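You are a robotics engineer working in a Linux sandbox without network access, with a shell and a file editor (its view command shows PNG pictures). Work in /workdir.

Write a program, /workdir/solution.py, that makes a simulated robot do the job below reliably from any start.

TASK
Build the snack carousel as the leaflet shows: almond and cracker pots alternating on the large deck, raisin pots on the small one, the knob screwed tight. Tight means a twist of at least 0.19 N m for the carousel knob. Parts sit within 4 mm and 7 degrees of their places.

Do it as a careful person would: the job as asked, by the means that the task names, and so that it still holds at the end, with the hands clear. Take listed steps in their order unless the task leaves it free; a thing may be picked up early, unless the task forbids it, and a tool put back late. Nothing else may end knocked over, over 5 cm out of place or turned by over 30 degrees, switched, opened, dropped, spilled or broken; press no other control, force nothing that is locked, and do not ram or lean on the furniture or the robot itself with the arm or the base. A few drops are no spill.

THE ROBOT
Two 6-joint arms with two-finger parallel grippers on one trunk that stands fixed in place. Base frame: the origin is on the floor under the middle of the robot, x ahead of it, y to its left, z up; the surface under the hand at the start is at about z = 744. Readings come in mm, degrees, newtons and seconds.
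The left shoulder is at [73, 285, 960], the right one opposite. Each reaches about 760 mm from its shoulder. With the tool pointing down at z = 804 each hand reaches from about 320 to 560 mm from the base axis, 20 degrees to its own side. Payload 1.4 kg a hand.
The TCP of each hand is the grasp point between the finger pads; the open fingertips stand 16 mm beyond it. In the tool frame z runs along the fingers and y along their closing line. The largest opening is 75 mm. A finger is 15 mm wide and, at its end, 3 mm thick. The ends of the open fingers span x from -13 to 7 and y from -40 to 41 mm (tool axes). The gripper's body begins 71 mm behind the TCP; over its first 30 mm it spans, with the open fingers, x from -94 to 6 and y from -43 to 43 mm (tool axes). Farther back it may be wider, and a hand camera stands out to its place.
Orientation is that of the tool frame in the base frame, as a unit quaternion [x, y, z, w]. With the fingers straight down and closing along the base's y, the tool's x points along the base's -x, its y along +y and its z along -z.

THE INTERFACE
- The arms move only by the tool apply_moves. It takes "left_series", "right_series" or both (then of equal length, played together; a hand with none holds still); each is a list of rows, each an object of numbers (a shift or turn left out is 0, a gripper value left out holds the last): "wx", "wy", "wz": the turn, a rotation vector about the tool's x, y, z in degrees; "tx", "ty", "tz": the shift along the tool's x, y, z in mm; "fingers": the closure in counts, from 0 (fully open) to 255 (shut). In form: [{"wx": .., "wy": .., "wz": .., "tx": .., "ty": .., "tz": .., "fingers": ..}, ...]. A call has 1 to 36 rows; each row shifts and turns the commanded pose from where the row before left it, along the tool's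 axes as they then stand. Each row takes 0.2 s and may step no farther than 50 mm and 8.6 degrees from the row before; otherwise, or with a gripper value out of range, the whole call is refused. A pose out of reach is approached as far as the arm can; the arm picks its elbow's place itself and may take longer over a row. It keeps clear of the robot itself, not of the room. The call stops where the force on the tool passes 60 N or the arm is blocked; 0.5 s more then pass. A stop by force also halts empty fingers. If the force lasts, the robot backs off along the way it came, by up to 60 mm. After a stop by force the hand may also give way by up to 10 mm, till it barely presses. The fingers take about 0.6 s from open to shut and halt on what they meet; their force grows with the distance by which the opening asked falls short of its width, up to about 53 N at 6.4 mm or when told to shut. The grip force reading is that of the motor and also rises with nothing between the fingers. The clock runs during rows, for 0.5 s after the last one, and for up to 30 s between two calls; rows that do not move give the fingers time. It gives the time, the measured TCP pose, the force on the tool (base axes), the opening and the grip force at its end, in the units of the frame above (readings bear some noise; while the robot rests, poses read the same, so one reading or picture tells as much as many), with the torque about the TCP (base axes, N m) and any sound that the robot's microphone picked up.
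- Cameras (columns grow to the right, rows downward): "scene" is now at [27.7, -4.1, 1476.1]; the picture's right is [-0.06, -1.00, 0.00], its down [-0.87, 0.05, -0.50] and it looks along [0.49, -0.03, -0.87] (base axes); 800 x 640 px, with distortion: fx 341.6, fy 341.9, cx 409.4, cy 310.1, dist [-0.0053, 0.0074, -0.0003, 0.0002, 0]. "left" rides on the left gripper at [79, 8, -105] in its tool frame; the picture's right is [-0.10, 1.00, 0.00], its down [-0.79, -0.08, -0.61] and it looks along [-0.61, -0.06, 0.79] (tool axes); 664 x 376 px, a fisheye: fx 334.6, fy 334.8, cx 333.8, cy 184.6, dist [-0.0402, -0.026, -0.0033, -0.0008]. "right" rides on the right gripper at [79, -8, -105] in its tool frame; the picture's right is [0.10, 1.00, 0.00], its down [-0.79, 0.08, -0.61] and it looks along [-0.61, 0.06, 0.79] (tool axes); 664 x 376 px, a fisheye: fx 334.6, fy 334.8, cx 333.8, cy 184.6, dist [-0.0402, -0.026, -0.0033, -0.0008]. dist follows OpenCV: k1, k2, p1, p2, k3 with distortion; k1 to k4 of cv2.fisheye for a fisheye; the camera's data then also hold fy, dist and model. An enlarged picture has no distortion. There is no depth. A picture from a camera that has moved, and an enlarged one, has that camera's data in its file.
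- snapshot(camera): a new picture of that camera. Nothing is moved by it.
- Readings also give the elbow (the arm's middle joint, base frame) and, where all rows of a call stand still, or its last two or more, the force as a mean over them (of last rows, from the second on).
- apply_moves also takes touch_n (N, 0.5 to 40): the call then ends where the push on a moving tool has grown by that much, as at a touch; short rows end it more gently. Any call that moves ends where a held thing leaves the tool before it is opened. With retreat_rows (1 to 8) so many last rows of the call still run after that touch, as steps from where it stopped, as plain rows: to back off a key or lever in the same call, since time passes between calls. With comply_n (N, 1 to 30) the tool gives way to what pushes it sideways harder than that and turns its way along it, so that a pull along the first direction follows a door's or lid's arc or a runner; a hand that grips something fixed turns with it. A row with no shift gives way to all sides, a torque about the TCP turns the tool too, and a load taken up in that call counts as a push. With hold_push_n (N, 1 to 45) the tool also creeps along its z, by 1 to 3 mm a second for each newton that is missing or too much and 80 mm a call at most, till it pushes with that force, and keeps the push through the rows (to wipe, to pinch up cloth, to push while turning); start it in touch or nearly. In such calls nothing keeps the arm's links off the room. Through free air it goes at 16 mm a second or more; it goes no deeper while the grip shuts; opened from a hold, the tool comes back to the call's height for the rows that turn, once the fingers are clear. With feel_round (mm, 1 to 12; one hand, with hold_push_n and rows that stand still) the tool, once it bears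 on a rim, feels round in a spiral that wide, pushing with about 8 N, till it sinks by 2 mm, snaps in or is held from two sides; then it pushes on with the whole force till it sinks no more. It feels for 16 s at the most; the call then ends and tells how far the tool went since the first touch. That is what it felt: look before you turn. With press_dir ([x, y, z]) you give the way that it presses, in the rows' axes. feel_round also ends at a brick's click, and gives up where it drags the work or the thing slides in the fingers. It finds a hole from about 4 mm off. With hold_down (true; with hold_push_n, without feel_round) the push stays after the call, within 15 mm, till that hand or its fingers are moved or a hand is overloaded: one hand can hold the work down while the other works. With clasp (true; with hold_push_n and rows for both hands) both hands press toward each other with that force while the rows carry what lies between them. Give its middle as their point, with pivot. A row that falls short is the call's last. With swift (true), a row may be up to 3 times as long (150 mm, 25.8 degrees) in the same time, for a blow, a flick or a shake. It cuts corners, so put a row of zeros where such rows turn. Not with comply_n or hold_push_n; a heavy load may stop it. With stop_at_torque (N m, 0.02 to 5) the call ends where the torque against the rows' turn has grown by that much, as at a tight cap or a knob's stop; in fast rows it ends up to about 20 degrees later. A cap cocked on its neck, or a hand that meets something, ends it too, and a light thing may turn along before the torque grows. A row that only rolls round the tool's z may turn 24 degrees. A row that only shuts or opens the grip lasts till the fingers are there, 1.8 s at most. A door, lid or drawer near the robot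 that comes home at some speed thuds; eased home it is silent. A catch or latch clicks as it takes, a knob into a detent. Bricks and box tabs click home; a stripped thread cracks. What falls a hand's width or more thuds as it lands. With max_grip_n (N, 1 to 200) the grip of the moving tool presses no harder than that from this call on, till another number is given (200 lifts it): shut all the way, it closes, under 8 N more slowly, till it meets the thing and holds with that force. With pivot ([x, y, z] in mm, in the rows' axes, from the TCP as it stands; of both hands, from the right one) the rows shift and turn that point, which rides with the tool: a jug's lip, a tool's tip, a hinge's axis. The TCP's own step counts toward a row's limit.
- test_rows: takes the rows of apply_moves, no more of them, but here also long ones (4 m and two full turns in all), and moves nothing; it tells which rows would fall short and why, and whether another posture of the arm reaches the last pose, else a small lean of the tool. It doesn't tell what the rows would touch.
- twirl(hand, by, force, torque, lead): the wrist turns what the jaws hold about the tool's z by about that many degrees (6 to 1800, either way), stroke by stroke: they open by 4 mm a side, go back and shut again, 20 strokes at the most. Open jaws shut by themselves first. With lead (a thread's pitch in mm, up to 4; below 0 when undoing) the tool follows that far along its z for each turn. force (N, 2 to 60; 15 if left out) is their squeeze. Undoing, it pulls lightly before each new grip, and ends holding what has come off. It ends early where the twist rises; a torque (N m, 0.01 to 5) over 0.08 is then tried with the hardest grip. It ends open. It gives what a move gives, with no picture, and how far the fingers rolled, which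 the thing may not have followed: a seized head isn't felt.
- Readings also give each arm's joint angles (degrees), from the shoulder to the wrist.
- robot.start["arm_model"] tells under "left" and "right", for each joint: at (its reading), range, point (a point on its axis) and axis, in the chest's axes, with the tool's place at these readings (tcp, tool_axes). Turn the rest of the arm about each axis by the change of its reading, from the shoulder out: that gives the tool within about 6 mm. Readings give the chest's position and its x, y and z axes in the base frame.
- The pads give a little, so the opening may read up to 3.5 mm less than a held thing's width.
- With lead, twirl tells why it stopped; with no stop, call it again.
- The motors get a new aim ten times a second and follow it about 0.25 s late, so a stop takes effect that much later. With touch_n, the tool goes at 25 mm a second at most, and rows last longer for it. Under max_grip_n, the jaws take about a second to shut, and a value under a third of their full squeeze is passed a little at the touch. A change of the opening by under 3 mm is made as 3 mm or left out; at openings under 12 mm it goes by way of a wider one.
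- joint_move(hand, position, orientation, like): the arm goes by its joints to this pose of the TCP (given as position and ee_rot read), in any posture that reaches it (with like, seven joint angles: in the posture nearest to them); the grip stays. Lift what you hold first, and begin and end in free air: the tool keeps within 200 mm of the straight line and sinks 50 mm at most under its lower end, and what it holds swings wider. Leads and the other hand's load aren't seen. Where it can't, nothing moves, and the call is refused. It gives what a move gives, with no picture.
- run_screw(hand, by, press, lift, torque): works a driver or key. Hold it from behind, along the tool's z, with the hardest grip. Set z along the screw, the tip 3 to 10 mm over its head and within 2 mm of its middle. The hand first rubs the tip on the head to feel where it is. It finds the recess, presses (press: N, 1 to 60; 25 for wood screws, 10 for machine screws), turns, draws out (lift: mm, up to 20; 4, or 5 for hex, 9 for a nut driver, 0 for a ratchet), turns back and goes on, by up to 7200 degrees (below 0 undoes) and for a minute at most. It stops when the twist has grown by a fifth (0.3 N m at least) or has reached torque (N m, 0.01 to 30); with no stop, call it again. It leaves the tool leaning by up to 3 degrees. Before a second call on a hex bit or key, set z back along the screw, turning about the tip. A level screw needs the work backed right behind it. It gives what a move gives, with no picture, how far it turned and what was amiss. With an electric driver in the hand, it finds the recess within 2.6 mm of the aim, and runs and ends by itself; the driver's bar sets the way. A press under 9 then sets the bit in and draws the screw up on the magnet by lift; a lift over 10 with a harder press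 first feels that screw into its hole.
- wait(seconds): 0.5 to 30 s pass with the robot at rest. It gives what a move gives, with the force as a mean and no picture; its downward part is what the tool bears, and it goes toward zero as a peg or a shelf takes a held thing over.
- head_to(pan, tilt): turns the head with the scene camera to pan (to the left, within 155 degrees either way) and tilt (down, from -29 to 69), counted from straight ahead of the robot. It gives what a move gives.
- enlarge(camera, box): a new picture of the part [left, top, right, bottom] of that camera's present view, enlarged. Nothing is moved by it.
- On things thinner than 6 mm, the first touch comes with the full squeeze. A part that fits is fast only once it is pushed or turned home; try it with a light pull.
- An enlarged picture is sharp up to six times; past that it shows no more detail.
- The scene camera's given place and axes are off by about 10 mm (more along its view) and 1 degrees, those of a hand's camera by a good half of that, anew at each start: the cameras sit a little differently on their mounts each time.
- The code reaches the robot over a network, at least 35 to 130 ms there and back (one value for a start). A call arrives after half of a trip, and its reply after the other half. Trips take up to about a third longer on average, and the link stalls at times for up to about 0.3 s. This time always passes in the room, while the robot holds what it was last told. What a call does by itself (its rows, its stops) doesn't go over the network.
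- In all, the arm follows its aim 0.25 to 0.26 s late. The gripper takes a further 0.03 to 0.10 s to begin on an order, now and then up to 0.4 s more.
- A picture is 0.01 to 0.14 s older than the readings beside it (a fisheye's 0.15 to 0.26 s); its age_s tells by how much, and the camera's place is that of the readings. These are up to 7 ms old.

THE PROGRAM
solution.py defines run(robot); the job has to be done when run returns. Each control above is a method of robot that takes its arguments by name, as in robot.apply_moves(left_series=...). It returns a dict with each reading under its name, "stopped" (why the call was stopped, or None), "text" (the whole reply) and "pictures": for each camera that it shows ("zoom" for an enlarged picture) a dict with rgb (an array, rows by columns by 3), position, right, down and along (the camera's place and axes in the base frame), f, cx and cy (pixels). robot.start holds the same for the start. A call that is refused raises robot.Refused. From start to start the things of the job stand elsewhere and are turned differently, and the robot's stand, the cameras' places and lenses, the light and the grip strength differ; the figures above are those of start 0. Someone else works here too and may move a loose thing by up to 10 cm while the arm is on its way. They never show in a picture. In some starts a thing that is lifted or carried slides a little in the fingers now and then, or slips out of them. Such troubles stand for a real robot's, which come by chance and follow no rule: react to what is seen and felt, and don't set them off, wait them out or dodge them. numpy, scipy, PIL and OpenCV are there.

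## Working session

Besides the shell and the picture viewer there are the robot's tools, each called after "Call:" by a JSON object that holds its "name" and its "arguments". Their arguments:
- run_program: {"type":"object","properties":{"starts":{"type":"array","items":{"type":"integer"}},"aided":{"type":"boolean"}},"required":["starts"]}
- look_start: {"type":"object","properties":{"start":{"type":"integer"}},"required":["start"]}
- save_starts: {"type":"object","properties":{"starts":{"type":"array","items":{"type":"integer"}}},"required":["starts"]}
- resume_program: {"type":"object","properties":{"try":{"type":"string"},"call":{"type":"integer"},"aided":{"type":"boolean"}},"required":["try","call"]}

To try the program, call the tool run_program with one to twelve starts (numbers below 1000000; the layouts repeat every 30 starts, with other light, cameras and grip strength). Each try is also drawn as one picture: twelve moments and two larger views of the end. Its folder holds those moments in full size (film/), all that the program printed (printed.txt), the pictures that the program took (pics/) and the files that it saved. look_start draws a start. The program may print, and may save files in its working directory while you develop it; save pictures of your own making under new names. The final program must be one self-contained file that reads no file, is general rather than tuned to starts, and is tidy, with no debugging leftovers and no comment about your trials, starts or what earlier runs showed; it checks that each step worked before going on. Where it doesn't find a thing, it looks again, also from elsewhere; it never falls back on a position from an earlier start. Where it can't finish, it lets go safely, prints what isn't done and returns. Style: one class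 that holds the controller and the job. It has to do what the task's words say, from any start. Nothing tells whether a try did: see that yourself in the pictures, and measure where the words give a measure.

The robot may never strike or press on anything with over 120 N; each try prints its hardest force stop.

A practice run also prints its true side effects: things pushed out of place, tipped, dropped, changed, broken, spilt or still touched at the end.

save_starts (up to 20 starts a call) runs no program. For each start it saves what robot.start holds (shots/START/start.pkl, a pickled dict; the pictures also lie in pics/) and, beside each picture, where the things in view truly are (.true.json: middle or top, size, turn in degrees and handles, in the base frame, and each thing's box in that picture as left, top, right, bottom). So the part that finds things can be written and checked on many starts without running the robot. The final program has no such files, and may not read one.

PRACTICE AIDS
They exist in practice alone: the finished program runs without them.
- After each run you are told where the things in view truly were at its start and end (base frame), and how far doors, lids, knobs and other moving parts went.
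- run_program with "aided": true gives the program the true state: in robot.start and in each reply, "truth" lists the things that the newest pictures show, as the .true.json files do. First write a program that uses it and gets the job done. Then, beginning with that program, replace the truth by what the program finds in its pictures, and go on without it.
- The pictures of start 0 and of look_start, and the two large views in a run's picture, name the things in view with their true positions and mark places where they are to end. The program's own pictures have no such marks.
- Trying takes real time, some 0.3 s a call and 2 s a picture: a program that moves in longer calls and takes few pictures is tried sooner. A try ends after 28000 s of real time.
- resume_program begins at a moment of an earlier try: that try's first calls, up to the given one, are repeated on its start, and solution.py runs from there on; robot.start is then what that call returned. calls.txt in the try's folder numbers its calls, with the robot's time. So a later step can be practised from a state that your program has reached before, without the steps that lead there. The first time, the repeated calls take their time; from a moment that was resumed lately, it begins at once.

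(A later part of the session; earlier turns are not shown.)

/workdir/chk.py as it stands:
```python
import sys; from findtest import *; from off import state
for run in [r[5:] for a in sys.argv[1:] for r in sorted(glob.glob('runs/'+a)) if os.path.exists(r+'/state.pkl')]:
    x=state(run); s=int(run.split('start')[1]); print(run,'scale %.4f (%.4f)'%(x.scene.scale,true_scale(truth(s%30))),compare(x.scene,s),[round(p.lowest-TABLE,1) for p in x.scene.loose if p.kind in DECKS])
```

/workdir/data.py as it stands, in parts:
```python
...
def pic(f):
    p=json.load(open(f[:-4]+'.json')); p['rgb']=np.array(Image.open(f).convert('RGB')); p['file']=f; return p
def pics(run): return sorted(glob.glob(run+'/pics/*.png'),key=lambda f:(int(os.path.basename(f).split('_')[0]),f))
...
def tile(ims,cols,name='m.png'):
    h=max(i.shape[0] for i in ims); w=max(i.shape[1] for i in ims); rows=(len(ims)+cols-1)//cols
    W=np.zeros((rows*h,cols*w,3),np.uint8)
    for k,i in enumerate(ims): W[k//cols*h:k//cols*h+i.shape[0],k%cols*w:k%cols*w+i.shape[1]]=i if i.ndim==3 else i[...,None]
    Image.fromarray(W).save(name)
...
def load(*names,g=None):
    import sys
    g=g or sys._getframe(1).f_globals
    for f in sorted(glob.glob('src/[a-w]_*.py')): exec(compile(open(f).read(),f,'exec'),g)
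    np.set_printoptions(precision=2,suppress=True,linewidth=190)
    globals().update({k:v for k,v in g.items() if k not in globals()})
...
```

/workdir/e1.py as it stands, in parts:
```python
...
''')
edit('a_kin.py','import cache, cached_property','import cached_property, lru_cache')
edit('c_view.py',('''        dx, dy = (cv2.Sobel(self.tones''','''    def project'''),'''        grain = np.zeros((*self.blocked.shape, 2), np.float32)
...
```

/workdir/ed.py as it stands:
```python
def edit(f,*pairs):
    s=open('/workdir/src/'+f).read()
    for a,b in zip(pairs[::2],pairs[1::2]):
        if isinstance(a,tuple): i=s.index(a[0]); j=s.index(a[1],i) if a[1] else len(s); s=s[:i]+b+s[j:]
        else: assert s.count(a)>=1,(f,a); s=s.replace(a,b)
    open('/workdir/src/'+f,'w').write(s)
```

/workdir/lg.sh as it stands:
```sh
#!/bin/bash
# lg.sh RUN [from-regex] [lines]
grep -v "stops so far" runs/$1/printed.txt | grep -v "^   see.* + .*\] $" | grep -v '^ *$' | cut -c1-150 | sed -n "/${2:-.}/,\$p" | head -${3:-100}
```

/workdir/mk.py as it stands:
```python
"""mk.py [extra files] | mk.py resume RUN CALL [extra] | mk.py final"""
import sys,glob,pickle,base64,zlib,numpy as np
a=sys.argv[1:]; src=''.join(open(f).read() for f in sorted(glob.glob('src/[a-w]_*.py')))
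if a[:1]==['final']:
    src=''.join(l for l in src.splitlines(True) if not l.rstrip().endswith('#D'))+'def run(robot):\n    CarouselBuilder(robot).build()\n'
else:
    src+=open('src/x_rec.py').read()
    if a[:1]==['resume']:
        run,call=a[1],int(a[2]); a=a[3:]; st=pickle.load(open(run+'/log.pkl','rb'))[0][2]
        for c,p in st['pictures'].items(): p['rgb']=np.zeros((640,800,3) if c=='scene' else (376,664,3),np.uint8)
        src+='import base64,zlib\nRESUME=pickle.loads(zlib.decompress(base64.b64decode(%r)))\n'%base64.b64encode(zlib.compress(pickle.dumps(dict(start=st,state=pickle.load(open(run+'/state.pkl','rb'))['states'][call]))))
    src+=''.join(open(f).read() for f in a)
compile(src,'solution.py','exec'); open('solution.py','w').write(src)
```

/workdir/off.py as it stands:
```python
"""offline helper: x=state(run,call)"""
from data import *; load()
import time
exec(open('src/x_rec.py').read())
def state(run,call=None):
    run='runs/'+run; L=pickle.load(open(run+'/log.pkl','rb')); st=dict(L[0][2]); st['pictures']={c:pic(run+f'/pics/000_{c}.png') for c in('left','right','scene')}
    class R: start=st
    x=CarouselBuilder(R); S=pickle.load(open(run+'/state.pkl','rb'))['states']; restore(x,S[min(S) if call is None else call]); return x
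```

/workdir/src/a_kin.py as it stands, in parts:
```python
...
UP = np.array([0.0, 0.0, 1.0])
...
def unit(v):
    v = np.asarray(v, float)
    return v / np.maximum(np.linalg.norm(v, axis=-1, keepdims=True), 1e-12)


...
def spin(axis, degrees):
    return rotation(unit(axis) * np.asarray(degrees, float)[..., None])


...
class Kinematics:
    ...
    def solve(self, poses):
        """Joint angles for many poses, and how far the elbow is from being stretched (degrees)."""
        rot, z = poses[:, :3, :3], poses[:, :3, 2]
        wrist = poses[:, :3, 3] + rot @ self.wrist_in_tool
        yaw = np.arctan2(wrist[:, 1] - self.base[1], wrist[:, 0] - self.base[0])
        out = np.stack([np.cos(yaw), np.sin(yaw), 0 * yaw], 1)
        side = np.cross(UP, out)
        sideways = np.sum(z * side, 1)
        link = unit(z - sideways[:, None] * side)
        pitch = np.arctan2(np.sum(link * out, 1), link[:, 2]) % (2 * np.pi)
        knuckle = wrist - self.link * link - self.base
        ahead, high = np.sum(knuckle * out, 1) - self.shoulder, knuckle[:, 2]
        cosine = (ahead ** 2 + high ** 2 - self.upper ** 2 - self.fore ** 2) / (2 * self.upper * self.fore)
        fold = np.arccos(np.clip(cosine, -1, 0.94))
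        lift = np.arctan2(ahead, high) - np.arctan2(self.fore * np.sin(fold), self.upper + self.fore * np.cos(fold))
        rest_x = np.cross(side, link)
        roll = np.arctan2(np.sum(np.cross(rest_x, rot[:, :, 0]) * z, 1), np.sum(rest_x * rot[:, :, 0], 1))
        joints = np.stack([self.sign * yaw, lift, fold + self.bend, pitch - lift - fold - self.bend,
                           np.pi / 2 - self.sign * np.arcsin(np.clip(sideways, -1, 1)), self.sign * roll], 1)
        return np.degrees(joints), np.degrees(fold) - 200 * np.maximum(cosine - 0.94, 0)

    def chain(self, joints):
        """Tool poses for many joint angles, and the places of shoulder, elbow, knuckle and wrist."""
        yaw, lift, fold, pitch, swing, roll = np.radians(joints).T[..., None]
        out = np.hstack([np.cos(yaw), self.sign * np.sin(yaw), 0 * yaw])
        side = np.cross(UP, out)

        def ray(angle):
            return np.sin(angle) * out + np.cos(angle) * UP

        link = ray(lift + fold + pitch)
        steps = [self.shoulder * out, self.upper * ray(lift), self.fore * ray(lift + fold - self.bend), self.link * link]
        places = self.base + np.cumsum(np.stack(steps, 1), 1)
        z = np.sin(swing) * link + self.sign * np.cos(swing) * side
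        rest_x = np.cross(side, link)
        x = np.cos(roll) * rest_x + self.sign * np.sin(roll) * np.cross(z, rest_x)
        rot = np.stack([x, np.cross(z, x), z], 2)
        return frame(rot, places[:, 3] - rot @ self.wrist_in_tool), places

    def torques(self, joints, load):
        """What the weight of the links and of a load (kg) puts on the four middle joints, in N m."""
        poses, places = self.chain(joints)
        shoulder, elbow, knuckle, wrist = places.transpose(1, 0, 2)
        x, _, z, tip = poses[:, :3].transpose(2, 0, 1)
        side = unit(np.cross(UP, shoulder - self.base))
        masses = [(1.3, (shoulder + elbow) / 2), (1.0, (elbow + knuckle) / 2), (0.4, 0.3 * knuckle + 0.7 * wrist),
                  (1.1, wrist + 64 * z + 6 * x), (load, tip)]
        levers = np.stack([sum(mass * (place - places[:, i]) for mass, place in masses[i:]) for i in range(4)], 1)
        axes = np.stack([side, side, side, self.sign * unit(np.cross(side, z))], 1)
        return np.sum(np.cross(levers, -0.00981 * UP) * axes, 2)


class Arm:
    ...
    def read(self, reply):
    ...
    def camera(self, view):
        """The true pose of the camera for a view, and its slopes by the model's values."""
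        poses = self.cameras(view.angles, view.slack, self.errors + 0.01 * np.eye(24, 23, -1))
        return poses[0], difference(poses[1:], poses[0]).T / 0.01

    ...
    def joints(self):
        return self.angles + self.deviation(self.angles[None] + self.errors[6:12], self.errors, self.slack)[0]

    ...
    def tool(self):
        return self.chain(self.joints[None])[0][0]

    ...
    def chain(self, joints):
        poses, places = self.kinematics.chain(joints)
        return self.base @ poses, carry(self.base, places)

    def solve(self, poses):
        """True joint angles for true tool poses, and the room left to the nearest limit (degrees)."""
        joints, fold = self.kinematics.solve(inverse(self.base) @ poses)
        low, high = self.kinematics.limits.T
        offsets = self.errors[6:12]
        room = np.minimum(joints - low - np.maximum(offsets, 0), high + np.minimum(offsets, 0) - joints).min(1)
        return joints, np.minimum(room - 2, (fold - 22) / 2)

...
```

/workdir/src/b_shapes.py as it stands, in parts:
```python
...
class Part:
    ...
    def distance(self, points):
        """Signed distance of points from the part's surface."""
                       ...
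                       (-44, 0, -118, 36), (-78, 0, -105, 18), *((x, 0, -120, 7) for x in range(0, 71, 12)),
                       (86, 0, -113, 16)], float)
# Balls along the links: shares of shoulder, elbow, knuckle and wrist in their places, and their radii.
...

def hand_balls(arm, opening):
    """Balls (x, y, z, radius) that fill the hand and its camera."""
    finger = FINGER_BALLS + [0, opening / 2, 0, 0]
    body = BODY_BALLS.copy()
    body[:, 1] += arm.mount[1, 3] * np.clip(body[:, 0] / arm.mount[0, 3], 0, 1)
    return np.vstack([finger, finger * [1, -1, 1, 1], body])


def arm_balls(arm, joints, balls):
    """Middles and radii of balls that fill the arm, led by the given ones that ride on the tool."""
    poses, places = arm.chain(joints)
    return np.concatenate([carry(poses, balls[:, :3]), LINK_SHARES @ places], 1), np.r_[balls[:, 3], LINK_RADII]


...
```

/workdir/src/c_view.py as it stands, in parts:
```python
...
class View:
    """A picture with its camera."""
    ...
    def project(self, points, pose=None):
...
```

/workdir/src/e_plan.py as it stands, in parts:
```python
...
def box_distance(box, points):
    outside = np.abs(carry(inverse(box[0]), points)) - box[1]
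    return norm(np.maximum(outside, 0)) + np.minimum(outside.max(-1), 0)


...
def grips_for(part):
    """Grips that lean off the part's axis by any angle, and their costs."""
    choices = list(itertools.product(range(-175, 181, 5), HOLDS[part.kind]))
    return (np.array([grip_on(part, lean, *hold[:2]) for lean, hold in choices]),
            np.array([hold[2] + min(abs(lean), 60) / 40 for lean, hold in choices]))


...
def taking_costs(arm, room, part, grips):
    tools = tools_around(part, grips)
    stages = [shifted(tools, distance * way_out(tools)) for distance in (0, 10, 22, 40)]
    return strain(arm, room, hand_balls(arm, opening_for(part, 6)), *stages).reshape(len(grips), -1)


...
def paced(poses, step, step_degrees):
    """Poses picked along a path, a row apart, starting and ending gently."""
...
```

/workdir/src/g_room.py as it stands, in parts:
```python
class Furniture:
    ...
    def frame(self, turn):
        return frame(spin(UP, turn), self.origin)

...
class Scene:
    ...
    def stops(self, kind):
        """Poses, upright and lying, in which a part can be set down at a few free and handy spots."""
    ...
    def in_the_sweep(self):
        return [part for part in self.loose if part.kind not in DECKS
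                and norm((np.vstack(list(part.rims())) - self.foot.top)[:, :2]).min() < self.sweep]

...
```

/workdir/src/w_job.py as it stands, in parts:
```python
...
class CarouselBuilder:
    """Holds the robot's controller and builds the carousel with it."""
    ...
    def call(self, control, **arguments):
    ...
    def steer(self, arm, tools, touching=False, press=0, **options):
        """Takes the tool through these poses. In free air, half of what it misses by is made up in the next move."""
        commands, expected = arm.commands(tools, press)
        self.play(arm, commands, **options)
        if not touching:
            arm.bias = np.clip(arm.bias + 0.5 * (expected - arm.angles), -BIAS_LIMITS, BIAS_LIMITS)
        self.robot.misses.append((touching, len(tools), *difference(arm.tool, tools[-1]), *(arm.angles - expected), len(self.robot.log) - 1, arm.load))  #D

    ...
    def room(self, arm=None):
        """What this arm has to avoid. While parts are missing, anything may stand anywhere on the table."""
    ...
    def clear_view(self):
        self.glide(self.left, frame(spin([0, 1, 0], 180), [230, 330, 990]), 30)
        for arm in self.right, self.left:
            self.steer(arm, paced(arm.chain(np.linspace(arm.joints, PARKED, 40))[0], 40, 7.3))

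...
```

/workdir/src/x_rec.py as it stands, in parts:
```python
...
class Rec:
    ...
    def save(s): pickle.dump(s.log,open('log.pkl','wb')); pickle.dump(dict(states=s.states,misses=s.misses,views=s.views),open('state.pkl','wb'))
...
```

```bash
cd /workdir && export OMP_NUM_THREADS=1 OPENBLAS_NUM_THREADS=1 && cat > t.py <<'E'
from off import *
x=state('021_start60',112); L=pickle.load(open('runs/021_start60/log.pkl','rb')); a=x.right
for n in (117,118,121):
    a.read(L[n][2]); (m,),r=arm_balls(a,a.joints[None],hand_balls(a,a.width))
    print(n,a.tool[:3,3],a.chain(a.joints[None])[1][0], a.force,a.torque, L[n][2]['text'].split('\n')[:3])
    for p in x.scene.parts:
        d=p.distance(m)-r
        if d.min()<25: print('  ',p.kind,p.top,d.min().round(1),d.argmin(),len(d),m[d.argmin()],r[d.argmin()])
    print([ (box_distance(b,m)-r).min().round() for b in x.room().boxes])
print(a.kinematics.wrist_in_tool,a.kinematics.link)
E
python3 t.py; ls runs/021_start60/film; grep -h "leant" runs/*/printed.txt | cut -c1-150 | head -20; grep -l "leant" runs/*/printed.txt
```

```text
117 [434.7 -96.8 818.3] [[  76.1 -294.8  953.6]
 [ 224.4 -171.8 1134.1]
 [ 408.5  -23.2 1046.7]
 [ 401.7  -29.7  973.2]] [-0.7  0.1 -0.6] [-0.  0.  0.] ['t: 231.3', 'left_position: [223.6, 336.8, 1167.4]', 'left_ee_rot: [-0.122, 0.906, 0.036, 0.404]']
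   cracker pot [430.4 -97.  799.4] 6.7 0 107 [ 410.5 -118.1  807.8] 1.5
[np.float64(109.0), np.float64(167.0), np.float64(158.0), np.float64(333.0), np.float64(280.0)]
118 [433.9 -97.2 797.7] [[  76.1 -294.8  953.6]
 [ 227.2 -169.4 1130. ]
 [ 406.1  -24.9 1026.3]
 [ 399.8  -31.   952.8]] [-1.  -1.2  1.2] [0. 0. 0.] ['t: 233.1', 'left_position: [223.6, 336.8, 1167.4]', 'left_ee_rot: [-0.122, 0.906, 0.036, 0.404]']
   cracker pot [430.4 -97.  799.4] 3.5 4 107 [ 410.3 -118.7  792.6] 2.0
[np.float64(107.0), np.float64(168.0), np.float64(153.0), np.float64(334.0), np.float64(281.0)]
121 [434.6 -97.2 797.5] [[  76.1 -294.8  953.6]
 [ 227.  -169.5 1130.3]
 [ 405.8  -25.3 1026. ]
 [ 399.8  -31.1  952.5]] [-0.6 -0.9  1.9] [ 0.  -0.   0.1] ['t: 237.2', 'left_position: [223.6, 336.8, 1167.4]', 'left_ee_rot: [-0.122, 0.906, 0.036, 0.404]']
   cracker pot [430.4 -97.  799.4] -3.7 8 107 [ 414.9 -112.8  798.2] 2.6
[np.float64(107.0), np.float64(168.0), np.float64(157.0), np.float64(334.0), np.float64(282.0)]
[ -44.1   -0.  -166.3] 74.03911789047042
00_0s.png
01_43s.png
02_86s.png
03_158s.png
04_229s.png
05_327s.png
06_516s.png
07_717s.png
08_933s.png
09_1096s.png
10_1283s.png
11_1466s.png
the right forearm leant on something, up to 15 N
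dict_keys(['stopped', 'text', 't', 'left_position', 'left_ee_rot', 'left_ft_force', 'left_wrist_torque', 'left_width', 'left_grip_force', 'left_joint 
   !! call 109 the right forearm leant on something, up to 6 N [229.0, 339.8, 1167.7] [430.2, -95.8, 802.7] 215.7
   !! call 110 the right forearm leant on something, up to 4 N [229.0, 339.8, 1167.7] [430.7, -94.8, 802.4] 216.5
   !! call 422 the right forearm leant on something, up to 9 N [57.7, -68.8, 972.4] [614.4, 95.9, 938.9] 746.9
   !! call 515 the right forearm leant on something, up to 7 N [111.8, -70.2, 976.1] [506.4, -428.5, 866.3] 927.8
   !! call 516 the right forearm leant on something, up to 4 N [111.8, -70.2, 976.1] [506.4, -428.6, 866.5] 928.9
   !! call 518 the right forearm leant on something, up to 13 N [111.7, -70.2, 976.1] [378.7, -119.6, 887.4] 932.2
   !! call 521 the right forearm leant on something, up to 8 N [111.8, -70.2, 976.1] [527.0, -452.5, 858.9] 936.8
   !! call 522 the right forearm leant on something, up to 7 N [111.8, -70.2, 976.1] [527.0, -452.5, 858.8] 937.9
   !! call 524 the right forearm leant on something, up to 7 N [111.8, -70.2, 976.1] [527.0, -452.5, 858.8] 969.2
   !! call 525 the right forearm leant on something, up to 7 N [111.8, -70.2, 976.1] [527.0, -452.5, 858.8] 970.0
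   !! call 526 the right forearm leant on something, up to 7 N [111.8, -70.2, 976.1] [527.0, -452.5, 858.8] 971.2
   !! call 527 the right forearm leant on something, up to 28 N [112.1, -70.0, 976.1] [514.1, -444.8, 861.8] 973.5
   !! call 118 the right forearm leant on something, up to 6 N [223.6, 336.8, 1167.4] [430.0, -98.2, 804.8] 233.1
   !! call 119 the right forearm leant on something, up to 5 N [223.7, 336.7, 1167.4] [431.0, -97.5, 804.0] 233.9
   !! call 121 the right forearm leant on something, up to 4 N [223.6, 336.8, 1167.4] [430.7, -98.2, 804.6] 237.2
runs/002_start0/printed.txt
runs/018_start0/printed.txt
runs/021_start60/printed.txt
```

```bash
cd /workdir && export OMP_NUM_THREADS=1 OPENBLAS_NUM_THREADS=1 && python3 - <<'E'
from PIL import Image
ims=[Image.open('runs/021_start60/film/04_229s.png'),Image.open('runs/021_start60/film/05_327s.png')]
print(ims[0].size)
W=Image.new('RGB',(1400,700))
for i,im in enumerate(ims):
    w,h=im.size; W.paste(im.crop((int(w*.33),int(h*.25),int(w*.33)+int(w*.35),int(h*.25)+int(w*.35))).resize((700,700),Image.LANCZOS),(700*i,0))
W.save('m.png')
E
```

```text
(640, 400)
```

View /workdir/m.png

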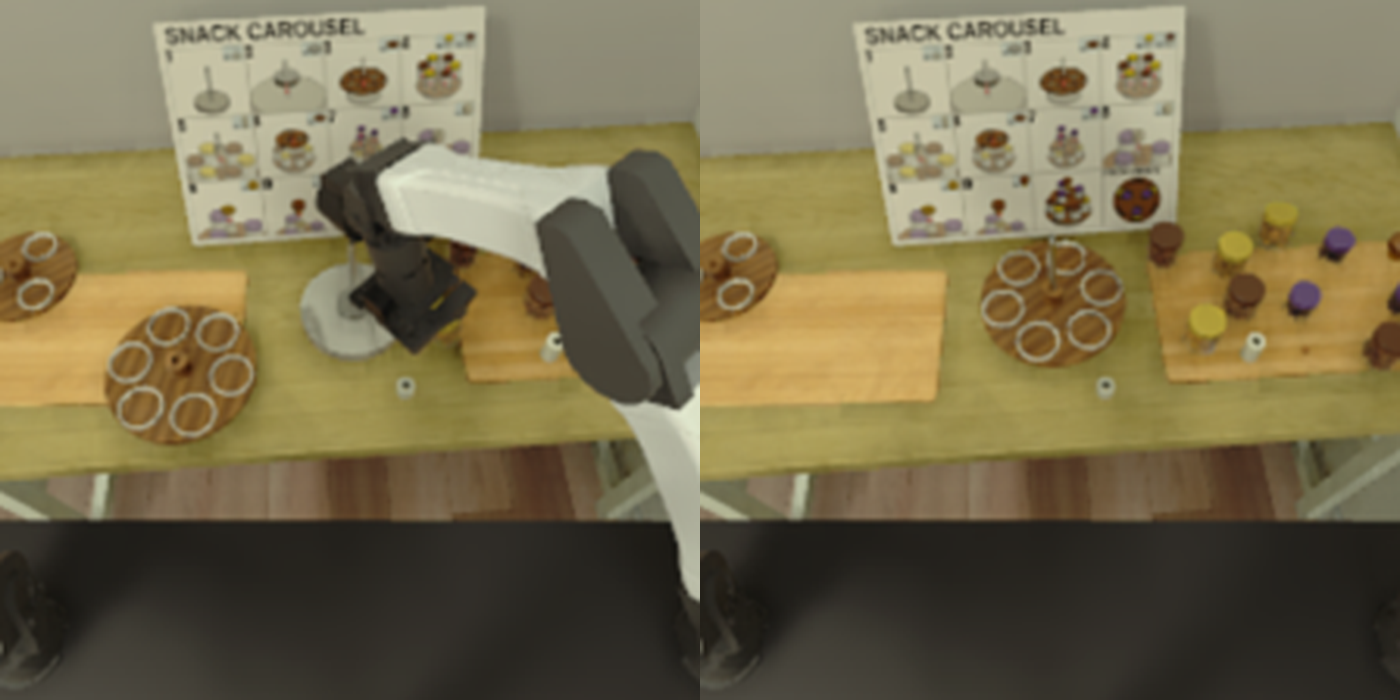

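```bash
cd /workdir && export OMP_NUM_THREADS=1 OPENBLAS_NUM_THREADS=1 && cat > src/x10.py <<'E'
def build(self):
    self.call("head_to", pan=-25, tilt=40)
    self.clear_view()
    def go(arm,j): self.steer(arm, paced(arm.chain(np.linspace(arm.joints, j, 40))[0], 40, 7.3))
    T=frame(spin(UP,-80)@spin([0,1,0],180-85),[450,60,1100])
    j=self.left.solve(T[None]); print(j)
    go(self.left,j[0][0])
    for j in ([5,25,90,65,90,0],[5,25,90,65,130,-90],[5,10,110,-20,90,90]):
        go(self.right,np.array(j,float))
        self.call('wait',seconds=.5); self.call('snapshot',camera='left'); self.call('enlarge',camera='scene',box=[250,190,570,446])
CarouselBuilder.build=build
E
cat > t.py <<'E'
from off import *
x=state('021_start60',112)
for b in(-60,-70,-80):
  for l in (70,85):
    T=frame(spin(UP,b)@spin([0,1,0],180-l),[450,60,1100]); print(b,l,x.left.solve(T[None]), (T@x.left.mount)[:3,2:].T)
for j in ([5,25,90,65,90,0],[5,25,90,65,130,-90],[5,10,110,-20,90,90]): print(x.right.chain(np.array([j],float))[0][0][:3,3],x.right.chain(np.array([j],float))[1][0][2:])
E
python3 t.py
```

```text
-60 70 (array([[ 18.9,  -0.6, 101.3,  16. ,  51.8, -16.6]]), array([32.8])) [[   0.4   -0.9    0.3]
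 [ 393.2  169.7 1063.9]]
-60 85 (array([[ 16.5,  -4.7, 119.5, -17.1,  46.6,  -4.8]]), array([40.8])) [[   0.4   -0.8    0.5]
 [ 400.   157.9 1033.2]]
-70 70 (array([[ 16.1,   4.3,  94.8,  23.5,  40.6, -25.2]]), array([29.5])) [[   0.3   -0.9    0.3]
 [ 413.1  177.9 1063.9]]
-70 85 (array([[ 13.3,   0.1, 114.4, -14.4,  33.6,  -7.7]]), array([27.8])) [[   0.2   -0.8    0.5]
 [ 417.8  165.1 1033.2]]
-80 70 (array([[ 14.2,  11. ,  84.8,  36.8,  31. , -37.5]]), array([24.5])) [[   0.1   -0.9    0.3]
 [ 434.1  182.5 1063.9]]
-80 85 (array([[ 11.2,   5.6, 107.3,  -8.2,  21.7, -12.9]]), array([15.9])) [[   0.1   -0.8    0.5]
 [ 436.5  169.1 1033.2]]
[ 394.6 -277.   906. ] [[ 436.3 -271.5 1146.7]
 [ 437.  -272.  1072.7]]
[ 450.7 -412.6  974.6] [[ 436.3 -271.5 1146.7]
 [ 437.  -272.  1072.7]]
[ 597.7 -212.7 1105.4] [[ 365.7 -278.  1145.5]
 [ 438.4 -271.4 1133.2]]
```

```bash
cd /workdir && export OMP_NUM_THREADS=1 OPENBLAS_NUM_THREADS=1 && sed -i 's/180-85),\[450,60,1100\]/180-55),[440,0,1060]/' src/x10.py && cat > t.py <<'E'
from off import *
x=state('021_start60',112)
T=frame(spin(UP,-80)@spin([0,1,0],180-55),[440,0,1060]); print(x.left.solve(T[None]), (T@x.left.mount)[:3,2:].T)
E
python3 t.py && python3 mk.py src/x10.py
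```

```text
(array([[ 26.9,  19. ,  74.7,  46.5,  48.9, -37.4]]), array([19.5])) [[   0.1   -1.     0.1]
 [ 423.3  127.6 1057. ]]
```

Call:
{"name": "run_program", "arguments": {"starts": [60]}}

```text
start 60: the program ran to its end; ended at 30 s after 17 calls; force stops 0; side effects: none; picture: runs/022_start60/film.png
truly, at the start (base frame, mm): thrust bearing middle [370.0, -185.0, 758.0], turned -45.0 degrees; large deck middle [369.0, 238.0, 771.0], turned 172.0 degrees; almond pot middle [549.0, -137.0, 781.0], turned -126.0 degrees; cracker pot middle [531.0, -228.0, 781.0], turned 44.0 degrees; almond pot middle [390.0, -403.0, 781.0], turned 57.0 degrees; cracker pot middle [586.0, -303.0, 777.0], turned 163.0 degrees; almond pot middle [462.0, -233.0, 781.0], turned -116.0 degrees; cracker pot middle [426.0, -100.0, 777.0], turned -88.0 degrees; long spacer middle [394.0, -238.0, 772.0], turned -86.0 degrees; small deck middle [516.0, 486.0, 769.0], turned -49.0 degrees; raisin pot middle [553.0, -380.0, 775.0], turned 156.0 degrees; raisin pot middle [462.0, -313.0, 775.0], turned 91.0 degrees; raisin pot middle [466.0, -454.0, 775.0], turned -56.0 degrees; short spacer middle [347.0, -49.0, 753.0], turned 43.0 degrees; brass collar middle [393.0, -464.0, 757.0], turned 157.0 degrees; carousel knob middle [553.0, -473.0, 772.0], turned 112.0 degrees
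truly, at the end (base frame, mm): thrust bearing middle [370.0, -185.0, 758.0], turned -45.0 degrees; large deck middle [369.0, 238.0, 771.0], turned 172.0 degrees; almond pot middle [549.0, -137.0, 781.0], turned -126.0 degrees; cracker pot middle [531.0, -228.0, 781.0], turned 44.0 degrees; almond pot middle [390.0, -403.0, 781.0], turned 57.0 degrees; cracker pot middle [586.0, -303.0, 777.0], turned 163.0 degrees; almond pot middle [462.0, -233.0, 781.0], turned -116.0 degrees; cracker pot middle [426.0, -100.0, 777.0], turned -88.0 degrees; long spacer middle [394.0, -238.0, 772.0], turned -86.0 degrees; small deck middle [516.0, 486.0, 769.0], turned -49.0 degrees; raisin pot middle [553.0, -380.0, 775.0], turned 156.0 degrees; raisin pot middle [462.0, -313.0, 775.0], turned 91.0 degrees; raisin pot middle [466.0, -454.0, 775.0], turned -56.0 degrees; short spacer middle [347.0, -49.0, 753.0], turned 43.0 degrees; brass collar middle [393.0, -464.0, 757.0], turned 157.0 degrees; carousel knob middle [553.0, -473.0, 772.0], turned 112.0 degrees
(array([[ 27.6,  20.7,  75. ,  43.7,  49.2, -36.3]]), array([19.6]))
                                                                                                                                                                                                                                                                                                                                                                                                                                                                                                                                                                                                                                                                                                                                                                                                                                                                                                                                                                                                                                                                                                                                                                                                                                                                                                              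                                                                                                                                                                                                                                                                                                                                                                                                                                                                                                                                                                                                                                                                                                                                                                                                                                                                                                                                                                                                                                                                                                                                                                                  
END t 30.1 real 40 cpu 1
```

```bash
cd /workdir && export OMP_NUM_THREADS=1 OPENBLAS_NUM_THREADS=1 && python3 mk.py && cat > t2.py <<'E'
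from off import *
x=state('021_start60',112); run='runs/022_start60'; L=pickle.load(open(run+'/log.pkl','rb')); F=pics(run)[3:]; i=0; ims=[]
for name,k,r in L[1:]:
    for a in x.arms:
        if a.side+'_position' in r: a.read(r)
    if r['pictures']:
        p=pic(F[i]); i+=1
        if k['camera']=='left': v=View(p,x.left); v.pose=x.left.camera(v)[0]
        else: v=View(p)
        a=x.right; (m,),rad=arm_balls(a,a.joints[None],hand_balls(a,a.width)); K=2 if k['camera']=='left' else 1
        im=cv2.resize((255*(v.rgb/255)**.6).astype(np.uint8),None,fx=K,fy=K,interpolation=cv2.INTER_CUBIC)
        for c,q in zip(m,rad):
            if q>15:
                u=unit(np.cross(c-v.eye,[1,0,0.1])); w=unit(np.cross(u,c-v.eye)); t=np.linspace(0,6.3,30)[:,None]
                cv2.polylines(im,[(K*v.project(c+q*(np.cos(t)*u+np.sin(t)*w))).astype(np.int32)],0,(0,255,0),1)
        cx,cy=(K*v.project(m[-1])).astype(int); im=np.pad(im,((400,400),(400,400),(0,0)))[cy+160:cy+660,cx+160:cx+640]
        ims.append(im)
tile(ims[0::2]+ims[1::2],3)
E
python3 t2.py
```

```text
(no output)
```

View /workdir/m.png

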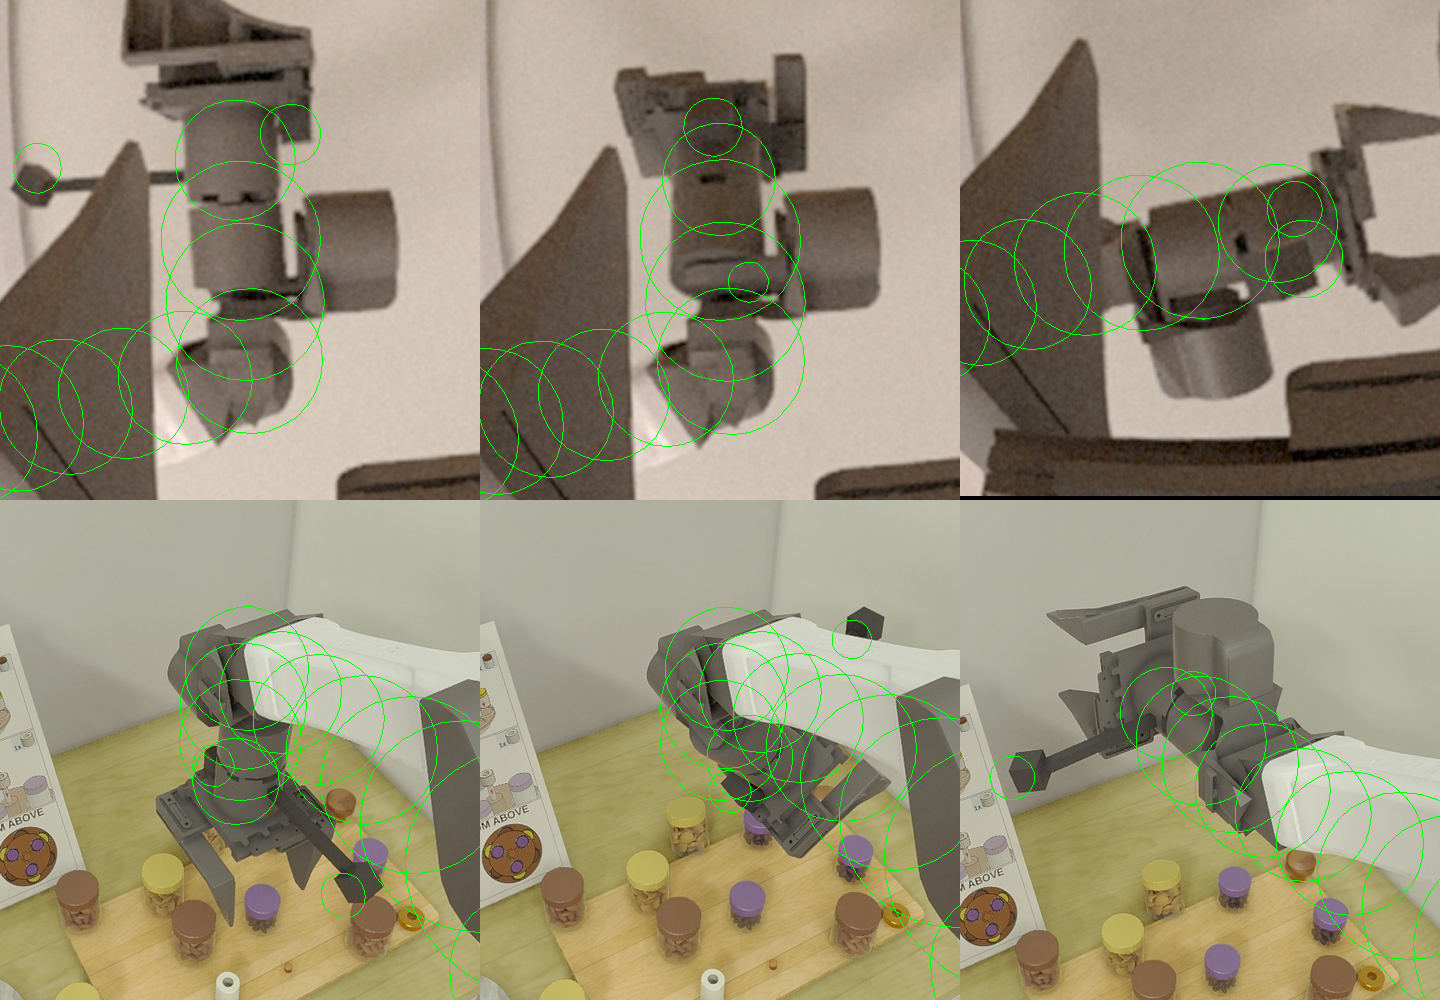

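```bash
cd /workdir && export OMP_NUM_THREADS=1 OPENBLAS_NUM_THREADS=1 && python3 - <<'E'
from ed import edit
edit('a_kin.py','''"""Tool poses for many joint angles, and the places of shoulder, elbow, knuckle and wrist."""''','''"""Tool poses for many joint angles, and the places of shoulder, elbow, knuckle, wrist and the wrist's motor."""''',
'''        steps = [self.shoulder * out, self.upper * ray(lift), self.fore * ray(lift + fold - self.bend), self.link * link]
''','''        rest_x = np.cross(side, link)
        steps = [self.shoulder * out, self.upper * ray(lift), self.fore * ray(lift + fold - self.bend), self.link * link, -68 * rest_x]
''',
'''        z = np.sin(swing) * link + self.sign * np.cos(swing) * side
        rest_x = np.cross(side, link)
''','''        z = np.sin(swing) * link + self.sign * np.cos(swing) * side
''',
'shoulder, elbow, knuckle, wrist = places','shoulder, elbow, knuckle, wrist, _ = places')
edit('b_shapes.py',('(86, 0, -113, 16)','def hand_balls'),'''(88, 0, -119, 17)], float)
# Balls along the links: where they lie, counted in links from the shoulder to the wrist's motor, and their radii.
LINK_SHARES = np.maximum(1 - np.abs(np.r_[0.5, 0.75, 1:2:7j, 2.5, 3, 3.6, 4][:, None] - np.arange(5)), 0)
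LINK_RADII = np.array([40, 45, 60, 55, 50, 45, 42, 42, 47, 44, 42, 38, 41])


''')
E
grep -n "def hand_balls" -B6 -A2 src/b_shapes.py; python3 t2.py; cat mock2.py; cat ed.py
```

```text
181-                       (88, 0, -119, 17)], float)
182-# Balls along the links: where they lie, counted in links from the shoulder to the wrist's motor, and their radii.
183-LINK_SHARES = np.maximum(1 - np.abs(np.r_[0.5, 0.75, 1:2:7j, 2.5, 3, 3.6, 4][:, None] - np.arange(5)), 0)
184-LINK_RADII = np.array([40, 45, 60, 55, 50, 45, 42, 42, 47, 44, 42, 38, 41])
185-
186-
187:def hand_balls(arm, opening):
188-    """Balls (x, y, z, radius) that fill the hand and its camera."""
189-    finger = FINGER_BALLS + [0, opening / 2, 0, 0]
"""mock2.py RUN [call]: whole job on the surveyed scene, perfect robot, no vision"""
import sys; from off import *
import mock
class M(mock.Mock):
    def __init__(s,x):
        s.x=x; s.g=globals(); s.start=x.robot.start; s.s={k:v for k,v in s.start.items() if k!='pictures'}; s.n=s.t=0
        s.K={a.side:a.kinematics for a in x.arms}; s.T={a.side:a.command for a in x.arms}
        for a in x.arms: s.apply_moves(**{a.side+'_series':[dict.fromkeys(('tx','ty','tz','wx','wy','wz'),0)]})
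    def joint_move(s,**k): return s.out()
    def apply_moves(s,**k):
        mock.Mock.apply_moves(s,**k); s.n-=1
        for a in s.x.arms:
            h=a.side; q=s.K[h].solve(s.T[h][None])[0]; q=q[0]+np.pad(a.GIVE*(s.K[h].torques(q,a.load)-s.K[h].torques(q,0))[0],1); T=s.K[h].chain(q[None])[0][0]
            s.s[h+'_position']=list(T[:3,3]); s.s[h+'_ee_rot']=list(Rotation.from_matrix(T[:3,:3]).as_quat()); s.s[h+'_joint angles']=list(np.insert(q,2,0))
        return s.out()
def go(run,call=None):
    x=state(run,call); m=M(x); x.robot=Rec(m); x.robot.keep=lambda x:0; x.survey=lambda*a:0
    for a in x.arms: a.drift=0
    Arm.spans=lambda a,p:True; Estimate.observe=lambda*a,**k:True
    blank=View(x.robot.start['pictures']['left'],x.left); blank.blocked[:]=1
    x.hand_view=x.look=lambda*a:blank; x.confirm=x.look_again=x.find_knob=lambda*a:0; x.head_view=lambda:blank
    def check(arm,watched):
        if watched:
            n=len(x.watch(arm))
            if n<(1 if arm.held.kind in POTS else 2): print('FEW VIEWS',arm.held.kind,n)
    x.check_hold=check
    peck=x.peck; x.peck=lambda a,r,o,t=False:peck(a,r,o,t)*(norm(o)<5.4)
    def stroke(arm,tool,deg):
        x.scene.stack[-1].pose=shifted(x.scene.stack[-1].pose,-8*UP); CarouselBuilder.stroke(x,arm,tool,deg); return deg,True
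    x.stroke=stroke
    t=time.time(); x.build(); print('MOCK',run,m.n,'calls %.0f s, cpu %.0f'%(m.t,time.time()-t))
if __name__=='__main__': go(sys.argv[1],*map(int,sys.argv[2:]))
def edit(f,*pairs):
    s=open('/workdir/src/'+f).read()
    for a,b in zip(pairs[::2],pairs[1::2]):
        if isinstance(a,tuple): i=s.index(a[0]); j=s.index(a[1],i) if a[1] else len(s); s=s[:i]+b+s[j:]
        else: assert s.count(a)>=1,(f,a); s=s.replace(a,b)
    open('/workdir/src/'+f,'w').write(s)
```

View /workdir/runs/021_start80/film/11_1546s.png

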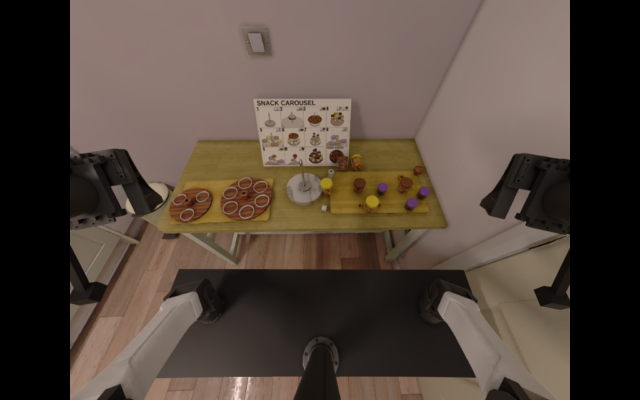

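```bash
cd /workdir && export OMP_NUM_THREADS=1 OPENBLAS_NUM_THREADS=1 && ./lg.sh 021_start80 "calib" 40; python3 chk.py '021_*'; cat > t.py <<'E'
from off import *
S=pickle.load(open('runs/021_start80/state.pkl','rb'))['states']; print(list(S))
x=state('021_start80',list(S)[1]); sc=x.scene; F=sc.furniture
print(F.front,F.wall,F.pose,F.board)
for p in sc.in_the_sweep():
    st=sc.stops(p.kind); print(p.kind,p.middle,len(st),[s.middle for s in st if s.tilt<5])
    g,c=grips_for(p)
    for a in x.arms: print(a.side,taking_costs(a,x.room(),p,g).min(),[taking_costs(a,x.room(),s,g).min().round(1) for s in st])
E
python3 t.py
```

```text
calib 7 8 1.0843411120071844
calib 11 19 1.0798960763199885
  find raisin pot 1.14/0* 1.21/0* 1.09/0*
  find cracker pot 1.17/0* 1.11/11* 0.58/177 0.77/0 0.90/8 0.82/91 0.75/0 0.89/22 0.69/89
  find almond pot 1.10/0* 1.08/0* 0.66/86 0.68/179 0.67/177 0.58/68 0.67/90 0.78/42 0.57/178 0.87/91*
  find bearing 0.93/0*
  find long spacer 0.89/0*
  find short spacer 0.77/90
  find knob 0.75/0 0.60/0
  find collar 1.10/0*
  find cracker pot 
  find short spacer 0.77/90*
  find knob 0.75/0* 0.60/0
  find cracker pot 
  find cracker pot 
  find short spacer 0.80/89
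  find short spacer 
  find knob 1.05/0*
  find cracker pot 
  find short spacer 0.80/89*
  find cracker pot 
  find cracker pot 
  find short spacer 0.77/89
  find short spacer 
  find cracker pot 
  find short spacer 0.77/89*
  find cracker pot 
  find cracker pot 
  find short spacer 0.77/90
  find short spacer 
  find cracker pot 
  find short spacer 0.77/90*
  find cracker pot 
STEP bearing 0 call 116 t 276.7
   see 134 + foot 0.89/0.98 [-0.6  0.1 -0.1] low 0.25 collar
  find cracker pot 
  find cracker pot 
  find cracker pot 
  find cracker pot 
  find cracker pot 
021_start60 scale 0.9486 (0.9525) med 0.7 cracker pot[-14.  -0.   5.]/15(0) missing {} [np.float64(8.5), np.float64(8.4)]
021_start66 scale 0.9465 (0.9497) med 0.7 short spacer[ 3. -9.  2.]/35(90) missing {} [np.float64(8.5), np.float64(8.5)]
021_start70 scale 0.9518 (0.9609) med 0.7 raisin pot[3. 0. 1.]/90(90) missing {} [np.float64(8.7), np.float64(8.5)]
021_start76 scale 1.0048 (1.0084) med 0.8 raisin pot[ 6. -6. -9.]/0(0) raisin pot[-11.  -1.  -4.]/0(18) missing {} [np.float64(8.9), np.float64(8.9)]
021_start80 scale 1.0751 (1.0838) med 0.8 large deck[-0. -4.  0.]/0(0) small deck[ 0. -4.  0.]/0(0) almond pot[ 14. -73. -15.]/92(40) short spacer[ 3. -2. -0.]/90(90) missing {'cracker pot': 1} [np.float64(9.5), np.float64(9.6)]
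021_start83 scale 0.9955 (0.9860) med 2.9 large deck[-1.  4. -0.]/0(0) small deck[-1.  6. -0.]/0(0) raisin pot[ 2. -6. -2.]/16(0) cracker pot[ 3. -1.  1.]/90(90) almond pot[ 1. -3. -0.]/0(0) collar[-0. -4. -0.]/0(0) knob[-6.  1. -2.]/180(180) long spacer[-2.  0. -4.]/0(0) missing {} [np.float64(8.9), np.float64(8.9)]
021_start86 scale 1.0217 (1.0196) med 1.1 almond pot[ 9. -0.  1.]/16(12) raisin pot[-4.  2.  2.]/94(90) missing {} [np.float64(9.0), np.float64(9.2)]
[116, 203, 251, 299, 348, 397, 446, 494, 543, 595]
-187 -599 [[  1.   -0.    0.  541.3]
 [  0.    1.    0.   91.6]
 [  0.    0.    1.  740.2]
 [  0.    0.    0.    1. ]] (array([[   1. ,   -0. ,    0. ,  531. ],
       [   0. ,    1. ,    0. , -232.7],
       [   0. ,    0. ,    1. ,  740.2],
       [   0. ,    0. ,    0. ,    1. ]]), array([113.4, 210.6,   9.7]))
cracker pot [531.7 -13.6 779.6] 11 [array([ 460., -290.,  782.]), array([460., -90., 782.]), array([580., -90., 782.])]
left inf [np.float64(inf), np.float64(inf), np.float64(inf), np.float64(inf), np.float64(inf), np.float64(inf), np.float64(inf), np.float64(inf), np.float64(inf), np.float64(inf), np.float64(inf)]
right inf [np.float64(inf), np.float64(inf), np.float64(inf), np.float64(inf), np.float64(inf), np.float64(inf), np.float64(inf), np.float64(inf), np.float64(inf), np.float64(inf), np.float64(inf)]
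short spacer [441.6   1.3 752.3] 11 [array([ 440. , -280. ,  759.4]), array([390. , -90. , 749.7]), array([390. ,  50. , 749.7])]
left inf [np.float64(inf), np.float64(inf), np.float64(inf), np.float64(inf), np.float64(inf), np.float64(inf), np.float64(inf), np.float64(inf), np.float64(inf), np.float64(inf), np.float64(inf)]
right inf [np.float64(inf), np.float64(inf), np.float64(inf), np.float64(inf), np.float64(inf), np.float64(inf), np.float64(inf), np.float64(inf), np.float64(inf), np.float64(inf), np.float64(inf)]
```

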